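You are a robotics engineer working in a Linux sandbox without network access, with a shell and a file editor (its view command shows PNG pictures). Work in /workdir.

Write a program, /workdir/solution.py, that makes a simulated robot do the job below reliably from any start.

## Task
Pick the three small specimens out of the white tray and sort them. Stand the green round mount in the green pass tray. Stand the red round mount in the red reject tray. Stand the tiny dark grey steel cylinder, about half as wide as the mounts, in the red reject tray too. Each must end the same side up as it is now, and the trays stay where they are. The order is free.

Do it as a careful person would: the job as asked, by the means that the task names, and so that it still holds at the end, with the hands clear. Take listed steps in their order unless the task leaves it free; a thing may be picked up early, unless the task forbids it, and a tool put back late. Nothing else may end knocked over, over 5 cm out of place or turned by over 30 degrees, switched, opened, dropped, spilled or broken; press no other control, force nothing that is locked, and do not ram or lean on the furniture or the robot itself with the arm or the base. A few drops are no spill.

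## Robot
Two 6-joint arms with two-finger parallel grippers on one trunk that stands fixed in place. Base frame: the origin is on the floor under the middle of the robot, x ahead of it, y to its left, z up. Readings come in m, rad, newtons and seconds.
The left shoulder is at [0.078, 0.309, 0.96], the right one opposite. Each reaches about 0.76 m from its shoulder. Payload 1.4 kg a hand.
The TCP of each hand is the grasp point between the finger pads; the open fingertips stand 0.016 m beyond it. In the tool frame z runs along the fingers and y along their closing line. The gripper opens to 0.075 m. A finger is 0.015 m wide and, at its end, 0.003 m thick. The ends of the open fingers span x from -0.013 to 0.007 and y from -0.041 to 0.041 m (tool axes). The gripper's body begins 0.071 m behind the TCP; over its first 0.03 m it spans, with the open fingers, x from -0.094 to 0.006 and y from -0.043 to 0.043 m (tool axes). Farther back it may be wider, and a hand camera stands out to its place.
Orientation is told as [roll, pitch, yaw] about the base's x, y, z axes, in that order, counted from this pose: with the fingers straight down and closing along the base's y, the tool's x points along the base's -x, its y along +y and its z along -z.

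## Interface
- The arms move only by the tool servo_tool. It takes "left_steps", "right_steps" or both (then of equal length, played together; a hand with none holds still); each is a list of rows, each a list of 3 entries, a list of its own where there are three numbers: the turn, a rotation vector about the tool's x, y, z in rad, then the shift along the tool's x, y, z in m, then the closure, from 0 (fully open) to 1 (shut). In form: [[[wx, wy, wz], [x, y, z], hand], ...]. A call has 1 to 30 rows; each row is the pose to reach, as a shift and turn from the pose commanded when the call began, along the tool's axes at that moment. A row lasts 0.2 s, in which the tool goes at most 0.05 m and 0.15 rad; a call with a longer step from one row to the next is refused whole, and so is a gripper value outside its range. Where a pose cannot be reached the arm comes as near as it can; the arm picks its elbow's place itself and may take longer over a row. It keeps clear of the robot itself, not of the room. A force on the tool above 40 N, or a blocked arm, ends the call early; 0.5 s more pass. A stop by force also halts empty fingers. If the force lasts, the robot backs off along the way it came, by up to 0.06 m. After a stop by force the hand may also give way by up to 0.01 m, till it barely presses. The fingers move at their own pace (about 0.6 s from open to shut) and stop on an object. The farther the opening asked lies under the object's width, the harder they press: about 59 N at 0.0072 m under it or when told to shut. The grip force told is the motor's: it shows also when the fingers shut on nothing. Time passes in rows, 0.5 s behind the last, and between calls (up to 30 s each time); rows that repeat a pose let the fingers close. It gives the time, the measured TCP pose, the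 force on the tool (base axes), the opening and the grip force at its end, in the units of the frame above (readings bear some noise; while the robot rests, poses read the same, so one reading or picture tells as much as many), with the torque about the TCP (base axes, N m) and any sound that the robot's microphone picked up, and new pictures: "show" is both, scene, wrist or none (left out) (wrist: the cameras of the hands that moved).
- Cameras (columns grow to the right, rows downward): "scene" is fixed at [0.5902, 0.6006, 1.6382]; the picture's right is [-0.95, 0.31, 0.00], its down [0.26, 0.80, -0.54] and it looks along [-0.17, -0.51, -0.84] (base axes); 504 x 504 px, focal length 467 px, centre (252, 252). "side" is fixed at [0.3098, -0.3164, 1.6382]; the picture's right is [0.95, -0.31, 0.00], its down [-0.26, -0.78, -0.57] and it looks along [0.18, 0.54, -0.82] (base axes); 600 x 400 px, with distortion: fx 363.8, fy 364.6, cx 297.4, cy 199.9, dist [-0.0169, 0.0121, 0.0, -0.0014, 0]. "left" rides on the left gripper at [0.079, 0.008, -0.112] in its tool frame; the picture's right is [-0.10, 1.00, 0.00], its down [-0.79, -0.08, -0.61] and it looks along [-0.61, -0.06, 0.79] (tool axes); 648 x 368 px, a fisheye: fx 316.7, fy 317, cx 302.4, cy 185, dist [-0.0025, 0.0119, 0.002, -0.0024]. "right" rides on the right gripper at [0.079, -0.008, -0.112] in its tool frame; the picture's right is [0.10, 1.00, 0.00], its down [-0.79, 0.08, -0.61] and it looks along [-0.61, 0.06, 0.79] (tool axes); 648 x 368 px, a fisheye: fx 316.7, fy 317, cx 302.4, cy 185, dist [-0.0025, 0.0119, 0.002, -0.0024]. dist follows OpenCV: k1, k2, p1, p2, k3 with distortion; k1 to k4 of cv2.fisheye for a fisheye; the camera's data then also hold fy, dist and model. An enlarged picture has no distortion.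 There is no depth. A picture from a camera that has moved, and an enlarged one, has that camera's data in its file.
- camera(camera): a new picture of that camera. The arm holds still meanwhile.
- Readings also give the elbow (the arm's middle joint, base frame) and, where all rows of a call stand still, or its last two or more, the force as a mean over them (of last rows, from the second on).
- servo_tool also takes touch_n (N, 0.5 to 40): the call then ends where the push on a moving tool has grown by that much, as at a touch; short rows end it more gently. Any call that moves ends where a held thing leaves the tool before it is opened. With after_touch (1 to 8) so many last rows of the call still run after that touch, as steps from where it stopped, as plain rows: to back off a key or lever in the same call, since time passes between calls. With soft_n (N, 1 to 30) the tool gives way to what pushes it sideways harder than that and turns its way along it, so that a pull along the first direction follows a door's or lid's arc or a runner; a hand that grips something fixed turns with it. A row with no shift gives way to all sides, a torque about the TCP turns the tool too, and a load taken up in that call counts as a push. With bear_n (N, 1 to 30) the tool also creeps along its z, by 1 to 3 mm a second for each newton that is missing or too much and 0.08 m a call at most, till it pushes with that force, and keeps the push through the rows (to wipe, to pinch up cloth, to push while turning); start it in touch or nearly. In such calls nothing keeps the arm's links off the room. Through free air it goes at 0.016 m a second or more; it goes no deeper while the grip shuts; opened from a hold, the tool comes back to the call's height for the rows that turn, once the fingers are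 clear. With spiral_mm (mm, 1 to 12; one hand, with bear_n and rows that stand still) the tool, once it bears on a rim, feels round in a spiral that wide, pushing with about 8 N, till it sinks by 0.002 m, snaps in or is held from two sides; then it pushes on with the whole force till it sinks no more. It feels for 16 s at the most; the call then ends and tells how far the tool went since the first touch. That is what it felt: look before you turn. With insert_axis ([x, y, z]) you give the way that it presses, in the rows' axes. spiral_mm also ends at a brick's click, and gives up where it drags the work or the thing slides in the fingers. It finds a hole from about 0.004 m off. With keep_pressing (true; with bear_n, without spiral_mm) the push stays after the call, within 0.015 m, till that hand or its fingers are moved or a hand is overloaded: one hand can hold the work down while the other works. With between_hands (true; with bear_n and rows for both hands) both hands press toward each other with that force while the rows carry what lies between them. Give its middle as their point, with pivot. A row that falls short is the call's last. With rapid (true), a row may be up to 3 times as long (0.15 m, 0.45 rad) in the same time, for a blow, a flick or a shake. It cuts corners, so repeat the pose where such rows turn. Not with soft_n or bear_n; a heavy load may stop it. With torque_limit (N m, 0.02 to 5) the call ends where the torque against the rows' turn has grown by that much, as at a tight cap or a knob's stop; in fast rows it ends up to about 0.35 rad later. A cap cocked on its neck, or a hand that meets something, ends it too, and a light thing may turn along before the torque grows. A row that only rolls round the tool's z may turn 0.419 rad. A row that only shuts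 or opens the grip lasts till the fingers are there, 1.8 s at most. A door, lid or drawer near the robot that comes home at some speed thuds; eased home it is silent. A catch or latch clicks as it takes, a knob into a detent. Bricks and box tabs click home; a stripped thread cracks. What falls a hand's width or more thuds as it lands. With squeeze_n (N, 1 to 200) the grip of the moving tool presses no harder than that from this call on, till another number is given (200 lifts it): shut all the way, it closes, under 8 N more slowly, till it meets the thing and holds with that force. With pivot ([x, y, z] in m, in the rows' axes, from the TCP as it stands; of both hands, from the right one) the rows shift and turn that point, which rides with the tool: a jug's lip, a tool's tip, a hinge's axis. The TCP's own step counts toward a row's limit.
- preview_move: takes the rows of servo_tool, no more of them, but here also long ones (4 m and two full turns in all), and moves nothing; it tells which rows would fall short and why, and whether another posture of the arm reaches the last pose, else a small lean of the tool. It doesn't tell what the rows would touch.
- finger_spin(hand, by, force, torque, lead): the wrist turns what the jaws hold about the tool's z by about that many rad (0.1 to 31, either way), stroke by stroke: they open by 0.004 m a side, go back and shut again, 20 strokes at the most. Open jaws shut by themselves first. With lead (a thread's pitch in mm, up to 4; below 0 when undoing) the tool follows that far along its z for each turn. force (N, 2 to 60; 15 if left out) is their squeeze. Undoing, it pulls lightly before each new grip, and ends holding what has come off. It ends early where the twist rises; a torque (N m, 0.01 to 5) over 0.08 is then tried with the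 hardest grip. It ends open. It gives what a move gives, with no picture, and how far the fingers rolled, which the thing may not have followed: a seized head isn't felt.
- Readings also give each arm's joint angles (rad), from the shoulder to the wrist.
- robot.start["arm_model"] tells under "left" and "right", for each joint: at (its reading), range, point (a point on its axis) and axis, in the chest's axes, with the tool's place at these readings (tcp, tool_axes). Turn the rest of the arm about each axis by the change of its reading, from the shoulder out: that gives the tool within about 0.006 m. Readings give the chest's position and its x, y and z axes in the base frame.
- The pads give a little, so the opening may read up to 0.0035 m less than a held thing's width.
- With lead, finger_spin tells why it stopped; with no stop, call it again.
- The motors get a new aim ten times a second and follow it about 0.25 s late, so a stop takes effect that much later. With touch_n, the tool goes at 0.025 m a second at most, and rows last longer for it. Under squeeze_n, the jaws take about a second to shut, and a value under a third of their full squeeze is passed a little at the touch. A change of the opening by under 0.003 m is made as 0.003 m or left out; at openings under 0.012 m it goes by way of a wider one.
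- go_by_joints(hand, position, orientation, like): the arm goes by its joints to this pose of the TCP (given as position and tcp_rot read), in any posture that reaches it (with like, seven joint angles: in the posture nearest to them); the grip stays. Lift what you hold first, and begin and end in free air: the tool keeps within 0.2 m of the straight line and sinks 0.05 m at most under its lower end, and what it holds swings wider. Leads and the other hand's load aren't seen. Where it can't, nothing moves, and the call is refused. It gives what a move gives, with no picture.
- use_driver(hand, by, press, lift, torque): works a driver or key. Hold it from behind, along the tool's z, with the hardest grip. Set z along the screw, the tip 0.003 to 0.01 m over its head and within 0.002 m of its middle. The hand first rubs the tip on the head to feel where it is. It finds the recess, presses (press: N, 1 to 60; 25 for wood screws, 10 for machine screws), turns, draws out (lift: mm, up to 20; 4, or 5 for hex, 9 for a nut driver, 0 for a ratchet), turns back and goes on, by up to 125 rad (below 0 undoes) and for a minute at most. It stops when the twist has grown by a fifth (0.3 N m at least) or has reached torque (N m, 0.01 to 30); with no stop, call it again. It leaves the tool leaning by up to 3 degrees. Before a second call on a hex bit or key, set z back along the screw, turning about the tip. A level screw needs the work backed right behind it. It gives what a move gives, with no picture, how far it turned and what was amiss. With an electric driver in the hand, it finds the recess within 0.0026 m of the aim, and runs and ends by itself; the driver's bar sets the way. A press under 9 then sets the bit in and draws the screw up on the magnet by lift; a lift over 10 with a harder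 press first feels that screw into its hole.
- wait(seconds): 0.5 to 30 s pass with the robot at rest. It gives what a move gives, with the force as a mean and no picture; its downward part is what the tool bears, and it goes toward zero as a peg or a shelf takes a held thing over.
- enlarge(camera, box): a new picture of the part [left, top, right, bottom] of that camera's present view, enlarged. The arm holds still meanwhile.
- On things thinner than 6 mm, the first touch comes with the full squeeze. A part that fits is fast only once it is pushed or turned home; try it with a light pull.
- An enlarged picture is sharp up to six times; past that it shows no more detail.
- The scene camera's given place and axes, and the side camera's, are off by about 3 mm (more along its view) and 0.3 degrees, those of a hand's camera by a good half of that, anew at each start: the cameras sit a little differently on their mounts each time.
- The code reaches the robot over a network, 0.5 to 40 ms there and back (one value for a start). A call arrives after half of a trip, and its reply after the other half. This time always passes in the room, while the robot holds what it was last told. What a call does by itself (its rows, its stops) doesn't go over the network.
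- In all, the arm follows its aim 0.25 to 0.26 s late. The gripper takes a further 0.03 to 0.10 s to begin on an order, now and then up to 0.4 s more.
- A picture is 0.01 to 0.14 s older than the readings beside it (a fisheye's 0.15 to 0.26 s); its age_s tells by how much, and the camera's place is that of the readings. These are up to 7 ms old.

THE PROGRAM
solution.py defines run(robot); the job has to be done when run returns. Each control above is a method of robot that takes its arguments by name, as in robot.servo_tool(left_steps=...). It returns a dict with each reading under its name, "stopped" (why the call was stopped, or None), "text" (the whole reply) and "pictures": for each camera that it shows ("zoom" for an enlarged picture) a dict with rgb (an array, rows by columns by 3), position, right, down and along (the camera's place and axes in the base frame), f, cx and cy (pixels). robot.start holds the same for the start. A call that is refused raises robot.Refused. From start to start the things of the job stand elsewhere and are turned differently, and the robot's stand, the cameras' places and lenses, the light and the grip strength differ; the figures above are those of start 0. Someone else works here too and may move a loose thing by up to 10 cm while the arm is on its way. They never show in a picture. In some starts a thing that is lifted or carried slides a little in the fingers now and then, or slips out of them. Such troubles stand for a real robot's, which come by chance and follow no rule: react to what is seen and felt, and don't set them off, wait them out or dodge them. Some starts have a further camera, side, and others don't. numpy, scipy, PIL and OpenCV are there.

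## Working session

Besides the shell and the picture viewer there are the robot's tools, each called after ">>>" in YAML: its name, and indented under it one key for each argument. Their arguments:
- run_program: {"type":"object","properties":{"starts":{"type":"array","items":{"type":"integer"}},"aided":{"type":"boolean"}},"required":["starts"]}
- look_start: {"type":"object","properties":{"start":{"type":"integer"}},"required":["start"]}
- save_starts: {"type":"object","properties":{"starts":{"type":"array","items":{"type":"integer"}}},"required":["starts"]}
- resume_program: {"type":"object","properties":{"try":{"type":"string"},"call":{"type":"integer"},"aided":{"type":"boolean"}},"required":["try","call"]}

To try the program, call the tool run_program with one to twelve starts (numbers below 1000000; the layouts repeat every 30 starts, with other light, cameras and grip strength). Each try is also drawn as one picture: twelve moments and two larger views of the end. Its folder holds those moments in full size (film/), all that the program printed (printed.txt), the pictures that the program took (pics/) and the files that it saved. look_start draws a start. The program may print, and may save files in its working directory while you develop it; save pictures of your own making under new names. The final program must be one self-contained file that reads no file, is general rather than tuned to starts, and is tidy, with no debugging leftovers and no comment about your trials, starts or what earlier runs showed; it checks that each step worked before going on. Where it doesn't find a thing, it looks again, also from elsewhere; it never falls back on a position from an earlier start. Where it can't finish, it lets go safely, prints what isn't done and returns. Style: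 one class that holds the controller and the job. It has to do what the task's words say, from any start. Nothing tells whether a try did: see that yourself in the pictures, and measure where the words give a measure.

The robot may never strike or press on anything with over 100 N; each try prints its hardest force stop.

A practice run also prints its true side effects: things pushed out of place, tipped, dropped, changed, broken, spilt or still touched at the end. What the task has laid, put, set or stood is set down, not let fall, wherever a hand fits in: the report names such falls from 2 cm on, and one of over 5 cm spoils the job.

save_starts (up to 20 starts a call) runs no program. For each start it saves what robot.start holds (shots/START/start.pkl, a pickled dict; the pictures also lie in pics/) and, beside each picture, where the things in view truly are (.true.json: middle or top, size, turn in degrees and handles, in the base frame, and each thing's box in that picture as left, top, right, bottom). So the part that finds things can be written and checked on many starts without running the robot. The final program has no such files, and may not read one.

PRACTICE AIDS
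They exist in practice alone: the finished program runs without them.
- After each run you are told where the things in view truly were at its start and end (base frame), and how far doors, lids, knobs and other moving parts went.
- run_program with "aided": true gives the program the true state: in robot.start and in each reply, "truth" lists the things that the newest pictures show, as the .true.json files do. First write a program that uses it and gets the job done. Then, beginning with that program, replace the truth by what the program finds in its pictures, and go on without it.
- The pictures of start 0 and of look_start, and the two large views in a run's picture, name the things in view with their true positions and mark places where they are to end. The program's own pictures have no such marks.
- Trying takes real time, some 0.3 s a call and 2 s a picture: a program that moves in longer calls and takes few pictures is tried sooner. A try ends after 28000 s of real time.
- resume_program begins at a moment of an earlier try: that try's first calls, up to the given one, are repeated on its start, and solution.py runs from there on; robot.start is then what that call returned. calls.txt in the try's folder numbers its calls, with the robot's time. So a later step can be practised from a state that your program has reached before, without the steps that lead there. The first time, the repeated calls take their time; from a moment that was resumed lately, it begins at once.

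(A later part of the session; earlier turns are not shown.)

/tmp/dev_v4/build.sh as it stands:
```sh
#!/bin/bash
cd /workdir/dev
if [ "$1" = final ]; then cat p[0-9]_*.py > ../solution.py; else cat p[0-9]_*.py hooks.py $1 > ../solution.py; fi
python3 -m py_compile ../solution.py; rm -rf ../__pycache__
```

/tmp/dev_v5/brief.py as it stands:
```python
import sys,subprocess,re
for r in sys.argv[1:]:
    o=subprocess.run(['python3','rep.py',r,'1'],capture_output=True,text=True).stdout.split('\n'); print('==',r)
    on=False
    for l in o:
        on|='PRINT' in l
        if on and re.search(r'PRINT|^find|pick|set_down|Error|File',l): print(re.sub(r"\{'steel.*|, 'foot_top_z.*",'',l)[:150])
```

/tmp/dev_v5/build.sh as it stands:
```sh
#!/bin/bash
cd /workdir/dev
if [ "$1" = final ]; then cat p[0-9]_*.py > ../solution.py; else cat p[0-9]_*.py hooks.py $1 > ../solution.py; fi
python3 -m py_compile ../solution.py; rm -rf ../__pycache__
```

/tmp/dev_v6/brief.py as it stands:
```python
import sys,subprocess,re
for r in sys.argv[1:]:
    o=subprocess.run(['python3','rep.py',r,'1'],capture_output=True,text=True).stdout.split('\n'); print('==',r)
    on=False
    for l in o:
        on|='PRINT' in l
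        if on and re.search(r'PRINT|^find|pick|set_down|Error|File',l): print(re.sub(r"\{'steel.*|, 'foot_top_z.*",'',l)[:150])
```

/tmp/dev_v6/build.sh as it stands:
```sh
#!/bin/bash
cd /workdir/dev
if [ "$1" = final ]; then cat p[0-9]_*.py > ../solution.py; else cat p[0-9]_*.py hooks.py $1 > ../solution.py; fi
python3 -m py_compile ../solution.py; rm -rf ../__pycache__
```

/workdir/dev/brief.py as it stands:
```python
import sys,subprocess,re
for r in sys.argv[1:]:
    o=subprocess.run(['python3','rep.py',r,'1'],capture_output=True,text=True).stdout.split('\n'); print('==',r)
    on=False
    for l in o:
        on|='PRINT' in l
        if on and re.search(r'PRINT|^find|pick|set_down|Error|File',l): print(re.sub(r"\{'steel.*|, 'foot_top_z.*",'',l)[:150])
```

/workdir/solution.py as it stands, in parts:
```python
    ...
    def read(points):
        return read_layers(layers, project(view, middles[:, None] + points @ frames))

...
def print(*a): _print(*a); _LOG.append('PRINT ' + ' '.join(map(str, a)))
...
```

>>> run_program:
  starts: [73,75,80,81]
  aided: true

```text
start 73: the program ran to its end; ended at 194 s after 154 calls; force stops 0; side effects: none; picture: runs/025_start73/film.png
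truly, at the start (base frame, m): etched resin mount middle [0.423, 0.372, 0.814], turned -61.0 degrees; green pass tray middle [0.429, -0.055, 0.811], turned 84.0 degrees; polished resin mount middle [0.477, 0.32, 0.814], turned -101.0 degrees; red reject tray middle [0.446, 0.111, 0.811], turned 6.0 degrees; bolt section middle [0.43, 0.27, 0.809], turned 180.0 degrees; spectrometer power switch middle [0.515, -0.07, 0.885], turned to 0.0 degrees (shut 0.0, open 70.0); spectrometer spark button middle [0.523, 0.15, 0.89], slid to -0.0 (shut 0.0, open 0.003); spectrometer setting sample middle [0.47, 0.64, 0.807], turned -100.0 degrees; white mount tray middle [0.45, 0.32, 0.807], turned -90.0 degrees
truly, at the end (base frame, m): etched resin mount middle [0.429, -0.058, 0.814], turned -16.0 degrees; green pass tray middle [0.429, -0.055, 0.811], turned 84.0 degrees; polished resin mount middle [0.427, 0.109, 0.814], turned -101.0 degrees; red reject tray middle [0.446, 0.111, 0.811], turned 6.0 degrees; bolt section middle [0.48, 0.119, 0.809], turned -104.0 degrees; white mount tray middle [0.452, 0.317, 0.807], turned -89.0 degrees; steel test disc middle [0.443, -0.638, 0.811], turned -93.0 degrees; spectrometer setting sample middle [0.47, 0.64, 0.807], turned -100.0 degrees; steel test disc middle [0.497, -0.638, 0.811], turned -106.0 degrees; steel test disc middle [0.443, -0.7, 0.811], turned -109.0 degrees; micro tester start button middle [0.603, -0.43, 0.865], slid to -0.0 (shut 0.0, open 0.003); micro tester power switch middle [0.595, -0.52, 0.858], turned to 0.0 degrees (shut 0.0, open 70.0); blue disc tray middle [0.47, -0.7, 0.807], turned -90.0 degrees; steel test disc middle [0.497, -0.7, 0.811], turned -110.0 degrees; steel test disc middle [0.443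, -0.762, 0.811], turned -90.0 degrees; spectrometer spark button middle [0.523, 0.15, 0.89], slid to -0.0 (shut 0.0, open 0.003)
truly, parts that move: spectrometer power switch turns from 0 (shut) to 70 (open) degrees: 0 at the start, 0 to 0 on the way, 0 at the end; spectrometer spark button slides from 0 (shut) to 3 (open) mm: -0 at the start, -0 to -0 on the way, -0 at the end; microscope picture button slides from 0 (shut) to 3 (open) mm: -0 at the start, -0 to -0 on the way, -0 at the end; micro tester start button slides from 0 (shut) to 3 (open) mm: -0 at the start, -0 to -0 on the way, -0 at the end; micro tester power switch turns from 0 (shut) to 70 (open) degrees: 0 at the start, 0 to 0 on the way, 0 at the end; third hardness bench drawer slides from 0 (shut) to 380 (open) mm: 0 at the start, 0 to 0 on the way, 0 at the end; second hardness bench drawer slides from 0 (shut) to 380 (open) mm: 0 at the start, 0 to 0 on the way, 0 at the end
Trouble: the steel cylinder has left the fingers.

start 75: the program ran to its end; ended at 205 s after 162 calls; force stops 0; side effects: none; picture: runs/025_start75/film.png
truly, at the start (base frame, m): etched resin mount middle [0.473, 0.399, 0.814], turned -61.0 degrees; green pass tray middle [0.49, -0.089, 0.811], turned -93.0 degrees; polished resin mount middle [0.527, 0.347, 0.814], turned -101.0 degrees; red reject tray middle [0.507, 0.086, 0.811], turned 106.0 degrees; bolt section middle [0.48, 0.297, 0.809], turned 180.0 degrees; spectrometer power switch middle [0.565, -0.07, 0.885], turned to 0.0 degrees (shut 0.0, open 70.0); spectrometer spark button middle [0.573, 0.15, 0.89], slid to -0.0 (shut 0.0, open 0.003); spectrometer setting sample middle [0.52, 0.667, 0.807], turned -100.0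 degrees; white mount tray middle [0.5, 0.347, 0.807], turned -90.0 degrees
truly, at the end (base frame, m): etched resin mount middle [0.49, -0.093, 0.814], turned -46.0 degrees; green pass tray middle [0.49, -0.089, 0.811], turned -93.0 degrees; polished resin mount middle [0.497, 0.104, 0.814], turned -101.0 degrees; red reject tray middle [0.507, 0.086, 0.811], turned 106.0 degrees; bolt section middle [0.51, 0.053, 0.809], turned -78.0 degrees; white mount tray middle [0.501, 0.344, 0.807], turned -89.0 degrees; steel test disc middle [0.493, -0.638, 0.811], turned -93.0 degrees; steel test disc middle [0.547, -0.638, 0.811], turned -106.0 degrees; steel test disc middle [0.493, -0.7, 0.811], turned -109.0 degrees; spectrometer setting sample middle [0.52, 0.667, 0.807], turned -100.0 degrees; blue disc tray middle [0.52, -0.7, 0.807], turned -90.0 degrees; micro tester power switch middle [0.645, -0.52, 0.858], turned to 0.0 degrees (shut 0.0, open 70.0); micro tester start button middle [0.653, -0.43, 0.865], slid to -0.0 (shut 0.0, open 0.003); steel test disc middle [0.547, -0.7, 0.811], turned -110.0 degrees; steel test disc middle [0.493, -0.762, 0.811], turned -90.0 degrees; spectrometer spark button middle [0.573, 0.15, 0.89], slid to -0.0 (shut 0.0, open 0.003)
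truly, parts that move: spectrometer power switch turns from 0 (shut) to 70 (open) degrees: 0 at the start, 0 to 0 on the way, 0 at the end; spectrometer spark button slides from 0 (shut) to 3 (open) mm: -0 at the start, -0 to -0 on the way, -0 at the end; micro tester start button slides from 0 (shut) to 3 (open) mm: -0 at the start, -0 to -0 on the way, -0 at the end; micro tester power switch turns from 0 (shut) to 70 (open) degrees: 0 at the start, 0 to 0 on the way, 0 at the end; second hardness bench drawer slides from 0 (shut) to 380 (open) mm: 0 at the start, 0 to 0 on the way, 0 at the end; microscope picture button slides from 0 (shut) to 3 (open) mm: -0 at the start, -0 to -0 on the way, -0 at the end; microscope focus dial turns from 0 (shut) to 240 (open) degrees: 0 at the start, 0 to 0 on the way, 0 at the end; third hardness bench drawer slides from 0 (shut) to 380 (open) mm: 0 at the start, 0 to 0 on the way, 0 at the end
Trouble: the steel cylinder is not where it was.
Trouble: the steel cylinder has left the fingers.

start 80: the program ran to its end; ended at 242 s after 189 calls; force stops 0; side effects: none; picture: runs/025_start80/film.png
truly, at the start (base frame, m): etched resin mount middle [0.473, 0.388, 0.814], turned -61.0 degrees; green pass tray middle [0.489, -0.136, 0.811], turned 40.0 degrees; polished resin mount middle [0.527, 0.336, 0.814], turned -101.0 degrees; red reject tray middle [0.481, 0.151, 0.811], turned 106.0 degrees; bolt section middle [0.48, 0.286, 0.809], turned -180.0 degrees; spectrometer power switch middle [0.565, -0.07, 0.885], turned to 0.0 degrees (shut 0.0, open 70.0); spectrometer spark button middle [0.573, 0.15, 0.89], slid to -0.0 (shut 0.0, open 0.003); spectrometer setting sample middle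 [0.52, 0.656, 0.807], turned -100.0 degrees; white mount tray middle [0.5, 0.336, 0.807], turned -90.0 degrees
truly, at the end (base frame, m): etched resin mount middle [0.485, -0.14, 0.814], turned -71.0 degrees; green pass tray middle [0.489, -0.136, 0.811], turned 40.0 degrees; polished resin mount middle [0.48, 0.117, 0.814], turned -102.0 degrees; red reject tray middle [0.481, 0.151, 0.811], turned 106.0 degrees; bolt section middle [0.477, 0.169, 0.809], turned -180.0 degrees; white mount tray middle [0.5, 0.336, 0.807], turned -90.0 degrees; steel test disc middle [0.493, -0.638, 0.811], turned -93.0 degrees; spectrometer setting sample middle [0.52, 0.656, 0.807], turned -100.0 degrees; steel test disc middle [0.547, -0.638, 0.811], turned -106.0 degrees; steel test disc middle [0.493, -0.7, 0.811], turned -109.0 degrees; micro tester start button middle [0.653, -0.43, 0.865], slid to -0.0 (shut 0.0, open 0.003); micro tester power switch middle [0.645, -0.52, 0.858], turned to 0.0 degrees (shut 0.0, open 70.0); blue disc tray middle [0.52, -0.7, 0.807], turned -90.0 degrees; steel test disc middle [0.547, -0.7, 0.811], turned -110.0 degrees; steel test disc middle [0.493, -0.762, 0.811], turned -90.0 degrees; spectrometer spark button middle [0.573, 0.15, 0.89], slid to -0.0 (shut 0.0, open 0.003)
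truly, parts that move: spectrometer power switch turns from 0 (shut) to 70 (open) degrees: 0 at the start, 0 to 0 on the way, 0 at the end; spectrometer spark button slides from 0 (shut) to 3 (open) mm: -0 at the start, -0 to -0 on the way, -0 at the end; micro tester start button slides from 0 (shut) to 3 (open) mm: -0 at the start, -0 to -0 on the way, -0 at the end; micro tester power switch turns from 0 (shut) to 70 (open) degrees: 0 at the start, 0 to 0 on the way, 0 at the end; second hardness bench drawer slides from 0 (shut) to 380 (open) mm: 0 at the start, 0 to 0 on the way, 0 at the end; microscope picture button slides from 0 (shut) to 3 (open) mm: -0 at the start, -0 to -0 on the way, -0 at the end; microscope focus dial turns from 0 (shut) to 240 (open) degrees: 0 at the start, 0 to 0 on the way, 0 at the end; spark stand clamp lever turns from -4 (shut) to 100 (open) degrees: 100 at the start, 100 to 100 on the way, 100 at the end
Trouble: the green mount has left the fingers.

start 81: the program ran to its end; ended at 351 s after 245 calls; force stops 0; side effects: none; picture: runs/025_start81/film.png
truly, at the start (base frame, m): etched resin mount middle [0.473, 0.397, 0.814], turned -61.0 degrees; green pass tray middle [0.502, -0.1, 0.811], turned 3.0 degrees; polished resin mount middle [0.527, 0.345, 0.814], turned -101.0 degrees; red reject tray middle [0.524, 0.126, 0.811], turned -91.0 degrees; bolt section middle [0.48, 0.295, 0.809], turned -180.0 degrees; white mount tray middle [0.5, 0.345, 0.807], turned -90.0 degrees; spectrometer power switch middle [0.565, -0.07, 0.885], turned to 0.0 degrees (shut 0.0, open 70.0); spectrometer spark button middle [0.573, 0.15, 0.89], slid to -0.0 (shut 0.0, open 0.003)
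truly, at the end (base frame, m): etched resin mount middle [0.492, -0.094, 0.814], turned -46.0 degrees; green pass tray middle [0.502, -0.1, 0.811], turned 3.0 degrees; polished resin mount middle [0.523, 0.093, 0.814], turned -154.0 degrees; red reject tray middle [0.524, 0.126, 0.811], turned -91.0 degrees; bolt section middle [0.528, 0.142, 0.809], turned 180.0 degrees; white mount tray middle [0.5, 0.345, 0.807], turned -90.0 degrees; steel test disc middle [0.493, -0.638, 0.811], turned -93.0 degrees; spectrometer setting sample middle [0.52, 0.665, 0.807], turned -100.0 degrees; steel test disc middle [0.547, -0.638, 0.811], turned -106.0 degrees; steel test disc middle [0.493, -0.7, 0.811], turned -109.0 degrees; blue disc tray middle [0.52, -0.7, 0.807], turned -90.0 degrees; micro tester power switch middle [0.645, -0.52, 0.858], turned to 0.0 degrees (shut 0.0, open 70.0); micro tester start button middle [0.653, -0.43, 0.865], slid to -0.0 (shut 0.0, open 0.003); steel test disc middle [0.547, -0.7, 0.811], turned -110.0 degrees; steel test disc middle [0.493, -0.762, 0.811], turned -90.0 degrees; spectrometer spark button middle [0.573, 0.15, 0.89], slid to -0.0 (shut 0.0, open 0.003)
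truly, parts that move: spectrometer power switch turns from 0 (shut) to 70 (open) degrees: 0 at the start, 0 to 0 on the way, 0 at the end; spectrometer spark button slides from 0 (shut) to 3 (open) mm: -0 at the start, -0 to -0 on the way, -0 at the end; micro tester start button slides from 0 (shut) to 3 (open) mm: -0 at the start, -0 to -0 on the way, -0 at the end; micro tester power switch turns from 0 (shut) to 70 (open) degrees: 0 at the start, 0 to 0 on the way, 0 at the end; second hardness bench drawer slides from 0 (shut) to 380 (open) mm: 0 at the start, 0 to 0 on the way, 0 at the end; microscope picture button slides from 0 (shut) to 3 (open) mm: -0 at the start, -0 to -0 on the way, -0 at the end; microscope focus dial turns from 0 (shut) to 240 (open) degrees: 0 at the start, 0 to 0 on the way, 0 at the end; third hardness bench drawer slides from 0 (shut) to 380 (open) mm: 0 at the start, 0 to 0 on the way, 0 at the end
Trouble: the red mount has left the fingers.
```

```bash
cd /workdir/dev; python3 brief.py 025_start81 | cut -c1-130 | head -20; ./build.sh final; cd ..; awk 'length>120{print FILENAME": "FNR": "length}' solution.py; python3 -m pyflakes solution.py 2>&1 | head; python3 - <<'E'
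import ast,re
s=open('/workdir/solution.py').read(); t=ast.parse(s)
names=[n.name for n in ast.walk(t) if isinstance(n,ast.FunctionDef)]+[x.id for n in t.body if isinstance(n,ast.Assign) for x in n.targets]
print([n for n in names if len(re.findall(r'\b'+n+r'\b',s))<2], len(s.splitlines()))
print([n.name for n in ast.walk(t) if isinstance(n,ast.FunctionDef) and not ast.get_docstring(n)])
print(re.findall(r'open\(|truth|pickle|start \d|_LOG',s))
E
rm -rf /tmp/dev_v9; mkdir /tmp/dev_v9; cp dev/p[0-9]_*.py /tmp/dev_v9/; md5sum solution.py
```

```text
== 025_start81
PRINT DROP red mount at [503.4, 197.0, 840.0]
PRINT Trouble: the red mount has left the fingers.
find (red mount) -> None <red mount [483.7, 243.9, 800.0] 0 TOP[-0. -0. -1.] 0.94 M+1>
PRINT TRUTH {'centre': [0.483, 0.244, 0.81], 'yaw': 138.0, 'tilt': 180
[104] t147.3 pick (L,red mount,<grip 46 -75 0.0050 0.044>)
[118] t165.3 set_down (L,[496.8, 344.8, 804.0],<grip 46 -105 0.0158 0.044 BACK>)
set_down (L,[496.8, 344.8, 804.0],<grip 46 -105 0.0158 0.044 BACK>) -> True
find (red mount) -> None <red mount [490.0, 329.5, 804.0] 75 TOP[0.26 0.97 0.  ] 0.89 M+1>
PRINT TRUTH {'centre': [0.489, 0.331, 0.819], 'yaw': 165.0, 'tilt': 90
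[139] t205.2 pick (L,red mount,<grip 40 -15 0.0075 0.034>)
[150] t221.6 set_down (L,[497.8, 346.3, 804.0],<grip 40 60 0.0075 0.034>)
set_down (L,[497.8, 346.3, 804.0],<grip 40 60 0.0075 0.034>) -> True
find (red mount) -> None <red mount [497.3, 342.9, 804.0] 150 TOP[-0.87  0.5   0.  ] 0.88 M+1>
PRINT TRUTH {'centre': [0.497, 0.344, 0.819], 'yaw': -121.0, 'tilt': 90
[170] t253.0 pick (L,red mount,<grip 46 -30 0.0075 0.044>)
[183] t268.5 set_down (L,[507.1, 345.3, 804.0],<grip 46 -120 0.0117 0.044 BACK>)
set_down (L,[507.1, 345.3, 804.0],<grip 46 -120 0.0117 0.044 BACK>) -> True
find (red mount) -> None <red mount [502.9, 341.4, 804.0] 0  0.89 M+1>
PRINT TRUTH {'centre': [0.502, 0.342, 0.814], 'yaw': -154.0, 'tilt': 0
python3.13: No module named pyflakes
['__init__'] 1419
['read', 'moved', 'usable', '__init__', 'misses', 'best']
[]
485a43b7a1700927a41c66f48a717426  solution.py
```

>>> run_program:
  starts: [1200,1231,1262,1293,1324,1355,1386,1417,1448,1479]

```text
start 1200: the program ran to its end; ended at 142 s after 116 calls; force stops 0; side effects: none; picture: runs/026_start1200/film.png
truly, at the start (base frame, m): etched resin mount middle [0.523, 0.459, 0.814], turned -61.0 degrees; green pass tray middle [0.55, -0.08, 0.811], turned -163.0 degrees; polished resin mount middle [0.577, 0.407, 0.814], turned -101.0 degrees; red reject tray middle [0.52, 0.251, 0.811], turned 1.0 degrees; bolt section middle [0.53, 0.357, 0.809], turned 180.0 degrees; spectrometer power switch middle [0.615, -0.02, 0.885], turned to 0.0 degrees (shut 0.0, open 70.0); spectrometer spark button middle [0.623, 0.2, 0.89], slid to -0.0 (shut 0.0, open 0.003); white mount tray middle [0.55, 0.407, 0.807], turned -90.0 degrees
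truly, at the end (base frame, m): etched resin mount middle [0.526, -0.083, 0.814], turned -45.0 degrees; green pass tray middle [0.55, -0.08, 0.811], turned -163.0 degrees; polished resin mount middle [0.541, 0.251, 0.814], turned -102.0 degrees; red reject tray middle [0.52, 0.251, 0.811], turned 1.0 degrees; bolt section middle [0.494, 0.251, 0.809], turned 180.0 degrees; white mount tray middle [0.55, 0.407, 0.807], turned -90.0 degrees; steel test disc middle [0.543, -0.588, 0.811], turned -93.0 degrees; steel test disc middle [0.543, -0.65, 0.811], turned -109.0 degrees; steel test disc middle [0.597, -0.588, 0.811], turned -106.0 degrees; blue disc tray middle [0.57, -0.65, 0.807], turned -90.0 degrees; steel test disc middle [0.543, -0.712, 0.811], turned -90.0 degrees; steel test disc middle [0.597, -0.65, 0.811], turned -110.0 degrees; spectrometer spark button middle [0.623, 0.2, 0.89], slid to -0.0 (shut 0.0, open 0.003); micro tester power switch middle [0.695, -0.47, 0.858], turned to 0.0 degrees (shut 0.0, open 70.0); spectrometer setting sample middle [0.57, 0.727, 0.807], turned -100.0 degrees
truly, parts that move: spectrometer power switch turns from 0 (shut) to 70 (open) degrees: 0 at the start, 0 to 0 on the way, 0 at the end; spectrometer spark button slides from 0 (shut) to 3 (open) mm: -0 at the start, -0 to -0 on the way, -0 at the end; micro tester power switch turns from 0 (shut) to 70 (open) degrees: 0 at the start, 0 to 0 on the way, 0 at the end; second hardness bench drawer slides from 0 (shut) to 380 (open) mm: 0 at the start, 0 to 0 on the way, 0 at the end; microscope picture button slides from 0 (shut) to 3 (open) mm: -0 at the start, -0 to -0 on the way, -0 at the end; microscope focus dial turns from 0 (shut) to 240 (open) degrees: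 0 at the start, 0 to 0 on the way, 0 at the end; third hardness bench drawer slides from 0 (shut) to 380 (open) mm: 0 at the start, 0 to 0 on the way, 0 at the end; micro tester start button slides from 0 (shut) to 3 (open) mm: -0 at the start, -0 to -0 on the way, -0 at the end

start 1231: the program ran to its end; ended at 148 s after 132 calls; force stops 0; side effects: none; picture: runs/026_start1231/film.png
truly, at the start (base frame, m): etched resin mount middle [0.523, 0.117, 0.814], turned -61.0 degrees; green pass tray middle [0.532, -0.355, 0.811], turned -179.0 degrees; polished resin mount middle [0.577, 0.065, 0.814], turned -101.0 degrees; red reject tray middle [0.523, -0.167, 0.811], turned -175.0 degrees; bolt section middle [0.53, 0.015, 0.809], turned 180.0 degrees; spectrometer setting sample middle [0.57, 0.385, 0.807], turned -100.0 degrees; spectrometer power switch middle [0.615, -0.07, 0.885], turned to 0.0 degrees (shut 0.0, open 70.0); white mount tray middle [0.55, 0.065, 0.807], turned -90.0 degrees
truly, at the end (base frame, m): etched resin mount middle [0.531, -0.357, 0.814], turned -106.0 degrees; green pass tray middle [0.532, -0.355, 0.811], turned -179.0 degrees; polished resin mount middle [0.545, -0.167, 0.814], turned -117.0 degrees; red reject tray middle [0.523, -0.167, 0.811], turned -175.0 degrees; bolt section middle [0.497, -0.168, 0.809], turned 180.0 degrees; spectrometer setting sample middle [0.57, 0.385, 0.807], turned -100.0 degrees; steel test disc middle [0.543, -0.638, 0.811], turned -93.0 degrees; steel test disc middle [0.543, -0.7, 0.811], turned -109.0 degrees; steel test disc middle [0.597, -0.638, 0.811], turned -106.0 degrees; blue disc tray middle [0.57, -0.7, 0.807], turned -90.0 degrees;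 micro tester start button middle [0.703, -0.43, 0.865], slid to -0.0 (shut 0.0, open 0.003); micro tester power switch middle [0.695, -0.52, 0.858], turned to 0.0 degrees (shut 0.0, open 70.0); steel test disc middle [0.597, -0.7, 0.811], turned -110.0 degrees; steel test disc middle [0.543, -0.762, 0.811], turned -90.0 degrees
truly, parts that move: spectrometer power switch turns from 0 (shut) to 70 (open) degrees: 0 at the start, 0 to 0 on the way, 0 at the end; micro tester start button slides from 0 (shut) to 3 (open) mm: -0 at the start, -0 to -0 on the way, -0 at the end; micro tester power switch turns from 0 (shut) to 70 (open) degrees: 0 at the start, 0 to 0 on the way, 0 at the end; spectrometer spark button slides from 0 (shut) to 3 (open) mm: -0 at the start, -0 to -0 on the way, -0 at the end; second hardness bench drawer slides from 0 (shut) to 380 (open) mm: 0 at the start, 0 to 0 on the way, 0 at the end; third hardness bench drawer slides from 0 (shut) to 380 (open) mm: 0 at the start, 0 to 0 on the way, 0 at the end; diamond plunger slides from 0 (shut) to 35 (open) mm: 0 at the start, 0 to 0 on the way, 0 at the end

start 1262: the program ran to its end; ended at 171 s after 155 calls; force stops 0; side effects: none; picture: runs/026_start1262/film.png
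truly, at the start (base frame, m): etched resin mount middle [0.423, 0.121, 0.814], turned -61.0 degrees; green pass tray middle [0.513, -0.364, 0.811], turned 136.0 degrees; polished resin mount middle [0.477, 0.069, 0.814], turned -101.0 degrees; red reject tray middle [0.436, -0.126, 0.811], turned 50.0 degrees; bolt section middle [0.43, 0.019, 0.809], turned 180.0 degrees; spectrometer power switch middle [0.515, -0.07, 0.885], turned to 0.0 degrees (shut 0.0, open 70.0); spectrometer setting sample middle [0.47, 0.389, 0.807], turned -100.0 degrees; white mount tray middle [0.45, 0.069, 0.807], turned -90.0 degrees; spectrometer spark button middle [0.523, 0.15, 0.89], slid to -0.0 (shut 0.0, open 0.003); micro tester start button middle [0.603, -0.43, 0.865], slid to -0.0 (shut 0.0, open 0.003); third hardness bench drawer middle [0.54, -0.36, 0.665], slid to 0.0 (shut 0.0, open 0.38)
truly, at the end (base frame, m): etched resin mount middle [0.509, -0.366, 0.814], turned -59.0 degrees; green pass tray middle [0.513, -0.364, 0.811], turned 136.0 degrees; polished resin mount middle [0.458, -0.105, 0.814], turned -101.0 degrees; red reject tray middle [0.436, -0.126, 0.811], turned 50.0 degrees; bolt section middle [0.433, -0.145, 0.809], turned -179.0 degrees; spectrometer setting sample middle [0.47, 0.389, 0.807], turned -100.0 degrees; steel test disc middle [0.443, -0.638, 0.811], turned -93.0 degrees; steel test disc middle [0.497, -0.638, 0.811], turned -106.0 degrees; steel test disc middle [0.443, -0.7, 0.811], turned -109.0 degrees; micro tester start button middle [0.603, -0.43, 0.865], slid to -0.0 (shut 0.0, open 0.003); micro tester power switch middle [0.595, -0.52, 0.858], turned to 0.0 degrees (shut 0.0, open 70.0); blue disc tray middle [0.47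, -0.7, 0.807], turned -90.0 degrees; steel test disc middle [0.497, -0.7, 0.811], turned -110.0 degrees; steel test disc middle [0.443, -0.762, 0.811], turned -90.0 degrees; spectrometer spark button middle [0.523, 0.15, 0.89], slid to -0.0 (shut 0.0, open 0.003); steel test disc middle [0.497, -0.762, 0.811], turned -97.0 degrees
truly, parts that move: spectrometer power switch turns from 0 (shut) to 70 (open) degrees: 0 at the start, 0 to 0 on the way, 0 at the end; spectrometer spark button slides from 0 (shut) to 3 (open) mm: -0 at the start, -0 to -0 on the way, -0 at the end; micro tester start button slides from 0 (shut) to 3 (open) mm: -0 at the start, -0 to -0 on the way, -0 at the end; third hardness bench drawer slides from 0 (shut) to 380 (open) mm: 0 at the start, 0 to 0 on the way, 0 at the end; microscope picture button slides from 0 (shut) to 3 (open) mm: -0 at the start, -0 to -0 on the way, -0 at the end; second hardness bench drawer slides from 0 (shut) to 380 (open) mm: 0 at the start, 0 to 0 on the way, 0 at the end; micro tester power switch turns from 0 (shut) to 70 (open) degrees: 0 at the start, 0 to 0 on the way, 0 at the end; spark stand clamp lever turns from -4 (shut) to 100 (open) degrees: 100 at the start, 100 to 100 on the way, 100 at the end
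Trouble: the green mount is not where it was.

start 1293: the program ran to its end; ended at 172 s after 129 calls; force stops 0; side effects: none; picture: runs/026_start1293/film.png
truly, at the start (base frame, m): etched resin mount middle [0.473, 0.234, 0.814], turned -61.0 degrees; green pass tray middle [0.507, -0.285, 0.811], turned 113.0 degrees; polished resin mount middle [0.527, 0.182, 0.814], turned -101.0 degrees; red reject tray middle [0.482, -0.021, 0.811], turned -150.0 degrees; bolt section middle [0.48, 0.132, 0.809], turned 180.0 degrees; spectrometer power switch middle [0.565, -0.12, 0.885], turned to 0.0 degrees (shut 0.0, open 70.0); spectrometer setting sample middle [0.52, 0.502, 0.807], turned -100.0 degrees; spectrometer spark button middle [0.573, 0.1, 0.89], slid to -0.0 (shut 0.0, open 0.003); white mount tray middle [0.5, 0.182, 0.807], turned -90.0 degrees
truly, at the end (base frame, m): etched resin mount middle [0.512, -0.285, 0.814], turned -105.0 degrees; green pass tray middle [0.507, -0.285, 0.811], turned 113.0 degrees; polished resin mount middle [0.502, -0.015, 0.814], turned -101.0 degrees; red reject tray middle [0.482, -0.021, 0.811], turned -150.0 degrees; bolt section middle [0.463, -0.036, 0.809], turned -180.0 degrees; spectrometer setting sample middle [0.52, 0.502, 0.807], turned -100.0 degrees; steel test disc middle [0.493, -0.688, 0.811], turned -93.0 degrees; white mount tray middle [0.5, 0.182, 0.807], turned -90.0 degrees; micro tester start button middle [0.653, -0.48, 0.865], slid to -0.0 (shut 0.0, open 0.003); steel test disc middle [0.547, -0.688, 0.811], turned -106.0 degrees; micro tester power switch middle [0.645, -0.57, 0.858], turned to 0.0 degrees (shut 0.0, open 70.0); steel test disc middle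 [0.493, -0.75, 0.811], turned -109.0 degrees; blue disc tray middle [0.52, -0.75, 0.807], turned -90.0 degrees; steel test disc middle [0.547, -0.75, 0.811], turned -110.0 degrees; third hardness bench drawer middle [0.59, -0.41, 0.665], slid to 0.0 (shut 0.0, open 0.38); spectrometer power switch middle [0.565, -0.12, 0.885], turned to 0.0 degrees (shut 0.0, open 70.0)
truly, parts that move: spectrometer power switch turns from 0 (shut) to 70 (open) degrees: 0 at the start, 0 to 0 on the way, 0 at the end; spectrometer spark button slides from 0 (shut) to 3 (open) mm: -0 at the start, -0 to -0 on the way, -0 at the end; micro tester start button slides from 0 (shut) to 3 (open) mm: -0 at the start, -0 to -0 on the way, -0 at the end; micro tester power switch turns from 0 (shut) to 70 (open) degrees: 0 at the start, 0 to 0 on the way, 0 at the end; third hardness bench drawer slides from 0 (shut) to 380 (open) mm: 0 at the start, 0 to 0 on the way, 0 at the end; second hardness bench drawer slides from 0 (shut) to 380 (open) mm: 0 at the start, 0 to 0 on the way, 0 at the end; spark stand clamp lever turns from -4 (shut) to 100 (open) degrees: 100 at the start, 100 to 100 on the way, 100 at the end; diamond plunger slides from 0 (shut) to 35 (open) mm: 0 at the start, 0 to 0 on the way, 0 at the end
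Trouble: the green mount is not where it was.

start 1324: the program ran to its end; ended at 161 s after 135 calls; force stops 0; side effects: none; picture: runs/026_start1324/film.png
truly, at the start (base frame, m): etched resin mount middle [0.423, 0.119, 0.814], turned -61.0 degrees; green pass tray middle [0.504, -0.389, 0.811], turned 129.0 degrees; polished resin mount middle [0.477, 0.067, 0.814], turned -101.0 degrees; red reject tray middle [0.446, -0.113, 0.811], turned -13.0 degrees; bolt section middle [0.43, 0.017, 0.809], turned 180.0 degrees; spectrometer setting sample middle [0.47, 0.387, 0.807], turned -100.0 degrees; spectrometer power switch middle [0.515, -0.07, 0.885], turned to 0.0 degrees (shut 0.0, open 70.0); white mount tray middle [0.45, 0.067, 0.807], turned -90.0 degrees; spectrometer spark button middle [0.523, 0.15, 0.89], slid to -0.0 (shut 0.0, open 0.003); second hardness bench drawer middle [0.54, 0.26, 0.665], slid to 0.0 (shut 0.0, open 0.38)
truly, at the end (base frame, m): etched resin mount middle [0.497, -0.389, 0.814], turned -107.0 degrees; green pass tray middle [0.504, -0.389, 0.811], turned 129.0 degrees; polished resin mount middle [0.467, -0.122, 0.814], turned -101.0 degrees; red reject tray middle [0.446, -0.113, 0.811], turned -13.0 degrees; bolt section middle [0.418, -0.105, 0.809], turned 180.0 degrees; spectrometer setting sample middle [0.47, 0.387, 0.807], turned -100.0 degrees; steel test disc middle [0.443, -0.638, 0.811], turned -93.0 degrees; steel test disc middle [0.497, -0.638, 0.811], turned -106.0 degrees; micro tester start button middle [0.603, -0.43, 0.865], slid to -0.0 (shut 0.0, open 0.003); steel test disc middle [0.443, -0.7, 0.811], turned -109.0 degrees; micro tester power switch middle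 [0.595, -0.52, 0.858], turned to 0.0 degrees (shut 0.0, open 70.0); blue disc tray middle [0.47, -0.7, 0.807], turned -90.0 degrees; steel test disc middle [0.497, -0.7, 0.811], turned -110.0 degrees; spectrometer spark button middle [0.523, 0.15, 0.89], slid to -0.0 (shut 0.0, open 0.003); steel test disc middle [0.443, -0.762, 0.811], turned -90.0 degrees; third hardness bench drawer middle [0.54, -0.36, 0.665], slid to 0.0 (shut 0.0, open 0.38)
truly, parts that move: spectrometer power switch turns from 0 (shut) to 70 (open) degrees: 0 at the start, 0 to 0 on the way, 0 at the end; spectrometer spark button slides from 0 (shut) to 3 (open) mm: -0 at the start, -0 to -0 on the way, -0 at the end; second hardness bench drawer slides from 0 (shut) to 380 (open) mm: 0 at the start, 0 to 0 on the way, 0 at the end; microscope picture button slides from 0 (shut) to 3 (open) mm: -0 at the start, -0 to -0 on the way, -0 at the end; micro tester power switch turns from 0 (shut) to 70 (open) degrees: 0 at the start, 0 to 0 on the way, 0 at the end; micro tester start button slides from 0 (shut) to 3 (open) mm: -0 at the start, -0 to -0 on the way, -0 at the end; third hardness bench drawer slides from 0 (shut) to 380 (open) mm: 0 at the start, 0 to 0 on the way, 0 at the end; diamond plunger slides from 0 (shut) to 35 (open) mm: 0 at the start, 0 to 0 on the way, 0 at the end

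start 1355: the program ran to its end; ended at 196 s after 151 calls; force stops 0; side effects: none; picture: runs/026_start1355/film.png
truly, at the start (base frame, m): etched resin mount middle [0.473, 0.285, 0.814], turned -61.0 degrees; green pass tray middle [0.57, -0.261, 0.811], turned 38.0 degrees; polished resin mount middle [0.527, 0.233, 0.814], turned -101.0 degrees; red reject tray middle [0.485, 0.019, 0.811], turned -26.0 degrees; bolt section middle [0.48, 0.183, 0.809], turned -180.0 degrees; spectrometer power switch middle [0.565, -0.07, 0.885], turned to 0.0 degrees (shut 0.0, open 70.0); spectrometer setting sample middle [0.52, 0.553, 0.807], turned -100.0 degrees; spectrometer spark button middle [0.573, 0.15, 0.89], slid to -0.0 (shut 0.0, open 0.003); white mount tray middle [0.5, 0.233, 0.807], turned -90.0 degrees
truly, at the end (base frame, m): etched resin mount middle [0.57, -0.262, 0.814], turned -48.0 degrees; green pass tray middle [0.57, -0.261, 0.811], turned 38.0 degrees; polished resin mount middle [0.502, -0.007, 0.814], turned -101.0 degrees; red reject tray middle [0.485, 0.019, 0.811], turned -26.0 degrees; bolt section middle [0.467, 0.027, 0.809], turned 179.0 degrees; spectrometer setting sample middle [0.52, 0.553, 0.807], turned -100.0 degrees; steel test disc middle [0.493, -0.638, 0.811], turned -93.0 degrees; white mount tray middle [0.5, 0.233, 0.807], turned -90.0 degrees; steel test disc middle [0.547, -0.638, 0.811], turned -106.0 degrees; steel test disc middle [0.493, -0.7, 0.811], turned -109.0 degrees; blue disc tray middle [0.52, -0.7, 0.807], turned -90.0 degrees; micro tester start button middle [0.653, -0.43, 0.865], slid to -0.0 (shut 0.0, open 0.003); micro tester power switch middle [0.645, -0.52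, 0.858], turned to 0.0 degrees (shut 0.0, open 70.0); steel test disc middle [0.547, -0.7, 0.811], turned -110.0 degrees; steel test disc middle [0.493, -0.762, 0.811], turned -90.0 degrees; spectrometer spark button middle [0.573, 0.15, 0.89], slid to -0.0 (shut 0.0, open 0.003)
truly, parts that move: spectrometer power switch turns from 0 (shut) to 70 (open) degrees: 0 at the start, 0 to 0 on the way, 0 at the end; spectrometer spark button slides from 0 (shut) to 3 (open) mm: -0 at the start, -0 to -0 on the way, -0 at the end; micro tester start button slides from 0 (shut) to 3 (open) mm: -0 at the start, -0 to -0 on the way, -0 at the end; micro tester power switch turns from 0 (shut) to 70 (open) degrees: 0 at the start, 0 to 0 on the way, 0 at the end; second hardness bench drawer slides from 0 (shut) to 380 (open) mm: 0 at the start, 0 to 0 on the way, 0 at the end; spark stand clamp lever turns from -4 (shut) to 100 (open) degrees: 100 at the start, 100 to 100 on the way, 100 at the end; third hardness bench drawer slides from 0 (shut) to 380 (open) mm: 0 at the start, 0 to 0 on the way, 0 at the end; diamond plunger slides from 0 (shut) to 35 (open) mm: 0 at the start, 0 to 0 on the way, 0 at the end

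start 1386: the program ran to its end; ended at 160 s after 125 calls; force stops 0; side effects: none; picture: runs/026_start1386/film.png
truly, at the start (base frame, m): etched resin mount middle [0.423, 0.215, 0.814], turned -61.0 degrees; green pass tray middle [0.49, -0.307, 0.811], turned -21.0 degrees; polished resin mount middle [0.477, 0.163, 0.814], turned -101.0 degrees; red reject tray middle [0.417, -0.045, 0.811], turned -79.0 degrees; bolt section middle [0.43, 0.113, 0.809], turned 180.0 degrees; spectrometer power switch middle [0.515, -0.12, 0.885], turned to 0.0 degrees (shut 0.0, open 70.0); white mount tray middle [0.45, 0.163, 0.807], turned -90.0 degrees; spectrometer spark button middle [0.523, 0.1, 0.89], slid to -0.0 (shut 0.0, open 0.003); spectrometer setting sample middle [0.47, 0.483, 0.807], turned -100.0 degrees; second hardness bench drawer middle [0.54, 0.21, 0.665], slid to 0.0 (shut 0.0, open 0.38)
truly, at the end (base frame, m): etched resin mount middle [0.495, -0.309, 0.814], turned -121.0 degrees; green pass tray middle [0.49, -0.307, 0.811], turned -21.0 degrees; polished resin mount middle [0.418, -0.08, 0.814], turned -101.0 degrees; red reject tray middle [0.417, -0.045, 0.811], turned -79.0 degrees; bolt section middle [0.407, -0.03, 0.809], turned -179.0 degrees; spectrometer setting sample middle [0.47, 0.483, 0.807], turned -100.0 degrees; steel test disc middle [0.443, -0.688, 0.811], turned -93.0 degrees; micro tester start button middle [0.603, -0.48, 0.865], slid to -0.0 (shut 0.0, open 0.003); micro tester power switch middle [0.595, -0.57, 0.858], turned to 0.0 degrees (shut 0.0, open 70.0); steel test disc middle [0.497, -0.688, 0.811], turned -106.0 degrees; white mount tray middle [0.45, 0.163, 0.807],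 turned -90.0 degrees; steel test disc middle [0.443, -0.75, 0.811], turned -109.0 degrees; blue disc tray middle [0.47, -0.75, 0.807], turned -90.0 degrees; microscope picture button middle [0.603, 0.68, 0.865], slid to -0.0 (shut 0.0, open 0.003); steel test disc middle [0.497, -0.75, 0.811], turned -110.0 degrees; third hardness bench drawer middle [0.54, -0.41, 0.665], slid to 0.0 (shut 0.0, open 0.38)
truly, parts that move: spectrometer power switch turns from 0 (shut) to 70 (open) degrees: 0 at the start, 0 to 0 on the way, 0 at the end; spectrometer spark button slides from 0 (shut) to 3 (open) mm: -0 at the start, -0 to -0 on the way, -0 at the end; second hardness bench drawer slides from 0 (shut) to 380 (open) mm: 0 at the start, 0 to 0 on the way, 0 at the end; microscope picture button slides from 0 (shut) to 3 (open) mm: -0 at the start, -0 to -0 on the way, -0 at the end; micro tester start button slides from 0 (shut) to 3 (open) mm: -0 at the start, -0 to -0 on the way, -0 at the end; micro tester power switch turns from 0 (shut) to 70 (open) degrees: 0 at the start, 0 to 0 on the way, 0 at the end; third hardness bench drawer slides from 0 (shut) to 380 (open) mm: 0 at the start, 0 to 0 on the way, 0 at the end; spark stand clamp lever turns from -4 (shut) to 100 (open) degrees: 100 at the start, 100 to 100 on the way, 100 at the end

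start 1417: the program ran to its end; ended at 179 s after 152 calls; force stops 0; side effects: none; picture: runs/026_start1417/film.png
truly, at the start (base frame, m): etched resin mount middle [0.423, 0.336, 0.814], turned -61.0 degrees; green pass tray middle [0.446, -0.21, 0.811], turned 129.0 degrees; polished resin mount middle [0.477, 0.284, 0.814], turned -101.0 degrees; red reject tray middle [0.435, 0.001, 0.811], turned 155.0 degrees; bolt section middle [0.43, 0.234, 0.809], turned 180.0 degrees; spectrometer power switch middle [0.515, -0.02, 0.885], turned to 0.0 degrees (shut 0.0, open 70.0); spectrometer setting sample middle [0.47, 0.604, 0.807], turned -100.0 degrees; spectrometer spark button middle [0.523, 0.2, 0.89], slid to -0.0 (shut 0.0, open 0.003); white mount tray middle [0.45, 0.284, 0.807], turned -90.0 degrees
truly, at the end (base frame, m): etched resin mount middle [0.423, -0.185, 0.814], turned -112.0 degrees; green pass tray middle [0.446, -0.21, 0.811], turned 129.0 degrees; polished resin mount middle [0.453, -0.024, 0.814], turned -102.0 degrees; red reject tray middle [0.435, 0.001, 0.811], turned 155.0 degrees; bolt section middle [0.417, 0.007, 0.809], turned -180.0 degrees; steel test disc middle [0.443, -0.588, 0.811], turned -93.0 degrees; white mount tray middle [0.45, 0.284, 0.807], turned -90.0 degrees; spectrometer setting sample middle [0.47, 0.604, 0.807], turned -100.0 degrees; steel test disc middle [0.443, -0.65, 0.811], turned -109.0 degrees; steel test disc middle [0.497, -0.588, 0.811], turned -106.0 degrees; blue disc tray middle [0.47, -0.65, 0.807], turned -90.0 degrees; steel test disc middle [0.497, -0.65, 0.811], turned -110.0 degrees; micro tester power switch middle [0.595, -0.47, 0.858], turned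 to 0.0 degrees (shut 0.0, open 70.0); steel test disc middle [0.443, -0.712, 0.811], turned -90.0 degrees; micro tester start button middle [0.603, -0.38, 0.865], slid to -0.0 (shut 0.0, open 0.003); spectrometer spark button middle [0.523, 0.2, 0.89], slid to -0.0 (shut 0.0, open 0.003)
truly, parts that move: spectrometer power switch turns from 0 (shut) to 70 (open) degrees: 0 at the start, 0 to 0 on the way, 0 at the end; spectrometer spark button slides from 0 (shut) to 3 (open) mm: -0 at the start, -0 to -0 on the way, -0 at the end; second hardness bench drawer slides from 0 (shut) to 380 (open) mm: 0 at the start, 0 to 0 on the way, 0 at the end; micro tester power switch turns from 0 (shut) to 70 (open) degrees: 0 at the start, 0 to 0 on the way, 0 at the end; micro tester start button slides from 0 (shut) to 3 (open) mm: -0 at the start, -0 to -0 on the way, -0 at the end; third hardness bench drawer slides from 0 (shut) to 380 (open) mm: 0 at the start, 0 to 0 on the way, 0 at the end
Trouble: the left hand was stopped (stopped in row 2 (left hand): the held thing left the tool; the commanded pose is now the measured one).

start 1448: the program ran to its end; ended at 154 s after 133 calls; force stops 0; side effects: none; picture: runs/026_start1448/film.png
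truly, at the start (base frame, m): etched resin mount middle [0.423, 0.096, 0.814], turned -61.0 degrees; green pass tray middle [0.52, -0.397, 0.811], turned -11.0 degrees; polished resin mount middle [0.477, 0.044, 0.814], turned -101.0 degrees; red reject tray middle [0.438, -0.169, 0.811], turned 25.0 degrees; bolt section middle [0.43, -0.006, 0.809], turned 180.0 degrees; spectrometer setting sample middle [0.47, 0.364, 0.807], turned -100.0 degrees; spectrometer power switch middle [0.515, -0.02, 0.885], turned to 0.0 degrees (shut 0.0, open 70.0); white mount tray middle [0.45, 0.044, 0.807], turned -90.0 degrees; spectrometer spark button middle [0.523, 0.2, 0.89], slid to -0.0 (shut 0.0, open 0.003); micro tester start button middle [0.603, -0.38, 0.865], slid to -0.0 (shut 0.0, open 0.003); second hardness bench drawer middle [0.54, 0.31, 0.665], slid to 0.0 (shut 0.0, open 0.38); third hardness bench drawer middle [0.54, -0.31, 0.665], slid to 0.0 (shut 0.0, open 0.38); micro tester power switch middle [0.595, -0.47, 0.858], turned to 0.0 degrees (shut 0.0, open 70.0)
truly, at the end (base frame, m): etched resin mount middle [0.523, -0.399, 0.814], turned -137.0 degrees; green pass tray middle [0.52, -0.397, 0.811], turned -11.0 degrees; polished resin mount middle [0.461, -0.148, 0.814], turned -101.0 degrees; red reject tray middle [0.438, -0.169, 0.811], turned 25.0 degrees; bolt section middle [0.423, -0.177, 0.809], turned 180.0 degrees; spectrometer setting sample middle [0.47, 0.364, 0.807], turned -100.0 degrees; steel test disc middle [0.443, -0.588, 0.811], turned -93.0 degrees; steel test disc middle [0.497, -0.588, 0.811], turned -106.0 degrees; steel test disc middle [0.443, -0.65, 0.811], turned -109.0 degrees; blue disc tray middle [0.47,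 -0.65, 0.807], turned -90.0 degrees; micro tester power switch middle [0.595, -0.47, 0.858], turned to 0.0 degrees (shut 0.0, open 70.0); steel test disc middle [0.497, -0.65, 0.811], turned -110.0 degrees; micro tester start button middle [0.603, -0.38, 0.865], slid to -0.0 (shut 0.0, open 0.003); steel test disc middle [0.443, -0.712, 0.811], turned -90.0 degrees; spectrometer spark button middle [0.523, 0.2, 0.89], slid to -0.0 (shut 0.0, open 0.003); steel test disc middle [0.497, -0.712, 0.811], turned -97.0 degrees
truly, parts that move: spectrometer power switch turns from 0 (shut) to 70 (open) degrees: 0 at the start, 0 to 0 on the way, 0 at the end; spectrometer spark button slides from 0 (shut) to 3 (open) mm: -0 at the start, -0 to -0 on the way, -0 at the end; micro tester start button slides from 0 (shut) to 3 (open) mm: -0 at the start, -0 to -0 on the way, -0 at the end; second hardness bench drawer slides from 0 (shut) to 380 (open) mm: 0 at the start, 0 to 0 on the way, 0 at the end; third hardness bench drawer slides from 0 (shut) to 380 (open) mm: 0 at the start, 0 to 0 on the way, 0 at the end; micro tester power switch turns from 0 (shut) to 70 (open) degrees: 0 at the start, 0 to 0 on the way, 0 at the end; diamond plunger slides from 0 (shut) to 35 (open) mm: 0 at the start, 0 to 0 on the way, 0 at the end

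start 1479: the program ran to its end; ended at 139 s after 118 calls; force stops 0; side effects: none; picture: runs/026_start1479/film.png
truly, at the start (base frame, m): etched resin mount middle [0.473, 0.362, 0.814], turned -61.0 degrees; green pass tray middle [0.496, -0.105, 0.811], turned -113.0 degrees; polished resin mount middle [0.527, 0.31, 0.814], turned -101.0 degrees; red reject tray middle [0.499, 0.121, 0.811], turned -114.0 degrees; bolt section middle [0.48, 0.26, 0.809], turned 180.0 degrees; spectrometer power switch middle [0.565, -0.07, 0.885], turned to 0.0 degrees (shut 0.0, open 70.0); spectrometer spark button middle [0.573, 0.15, 0.89], slid to -0.0 (shut 0.0, open 0.003); spectrometer setting sample middle [0.52, 0.63, 0.807], turned -100.0 degrees; white mount tray middle [0.5, 0.31, 0.807], turned -90.0 degrees
truly, at the end (base frame, m): etched resin mount middle [0.487, -0.102, 0.814], turned -47.0 degrees; green pass tray middle [0.496, -0.105, 0.811], turned -113.0 degrees; polished resin mount middle [0.51, 0.137, 0.814], turned -101.0 degrees; red reject tray middle [0.499, 0.121, 0.811], turned -114.0 degrees; bolt section middle [0.49, 0.096, 0.809], turned -180.0 degrees; white mount tray middle [0.5, 0.31, 0.807], turned -90.0 degrees; steel test disc middle [0.493, -0.638, 0.811], turned -93.0 degrees; spectrometer setting sample middle [0.52, 0.63, 0.807], turned -100.0 degrees; steel test disc middle [0.493, -0.7, 0.811], turned -109.0 degrees; steel test disc middle [0.547, -0.638, 0.811], turned -106.0 degrees; blue disc tray middle [0.52, -0.7, 0.807], turned -90.0 degrees; micro tester power switch middle [0.645, -0.52, 0.858], turned to 0.0 degrees (shut 0.0, open 70.0); micro tester start button middle [0.653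, -0.43, 0.865], slid to -0.0 (shut 0.0, open 0.003); steel test disc middle [0.547, -0.7, 0.811], turned -110.0 degrees; steel test disc middle [0.493, -0.762, 0.811], turned -90.0 degrees; spectrometer spark button middle [0.573, 0.15, 0.89], slid to -0.0 (shut 0.0, open 0.003)
truly, parts that move: spectrometer power switch turns from 0 (shut) to 70 (open) degrees: 0 at the start, 0 to 0 on the way, 0 at the end; spectrometer spark button slides from 0 (shut) to 3 (open) mm: -0 at the start, -0 to -0 on the way, -0 at the end; micro tester start button slides from 0 (shut) to 3 (open) mm: -0 at the start, -0 to -0 on the way, -0 at the end; micro tester power switch turns from 0 (shut) to 70 (open) degrees: 0 at the start, 0 to 0 on the way, 0 at the end; second hardness bench drawer slides from 0 (shut) to 380 (open) mm: 0 at the start, 0 to 0 on the way, 0 at the end; microscope picture button slides from 0 (shut) to 3 (open) mm: -0 at the start, -0 to -0 on the way, -0 at the end; third hardness bench drawer slides from 0 (shut) to 380 (open) mm: 0 at the start, 0 to 0 on the way, 0 at the end; spark stand clamp lever turns from -4 (shut) to 100 (open) degrees: 100 at the start, 100 to 100 on the way, 100 at the end
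```

```bash
cd /workdir/runs; ls 026_start1417 026_start1417/film; grep -n -i -E "left the tool|thud" 026_start1417/calls.txt | cut -c1-250; python3 -c "
import cv2;print(cv2.imread('026_start1417/film.png').shape)"
```

```text
026_start1417:
calls.txt
film
film.png
pics
printed.txt
solution.py

026_start1417/film:
00_0s.png
01_8s.png
02_24s.png
03_37s.png
04_54s.png
05_72s.png
06_90s.png
07_109s.png
08_129s.png
09_144s.png
10_175s.png
11_179s.png
(1000, 1280, 3)
```

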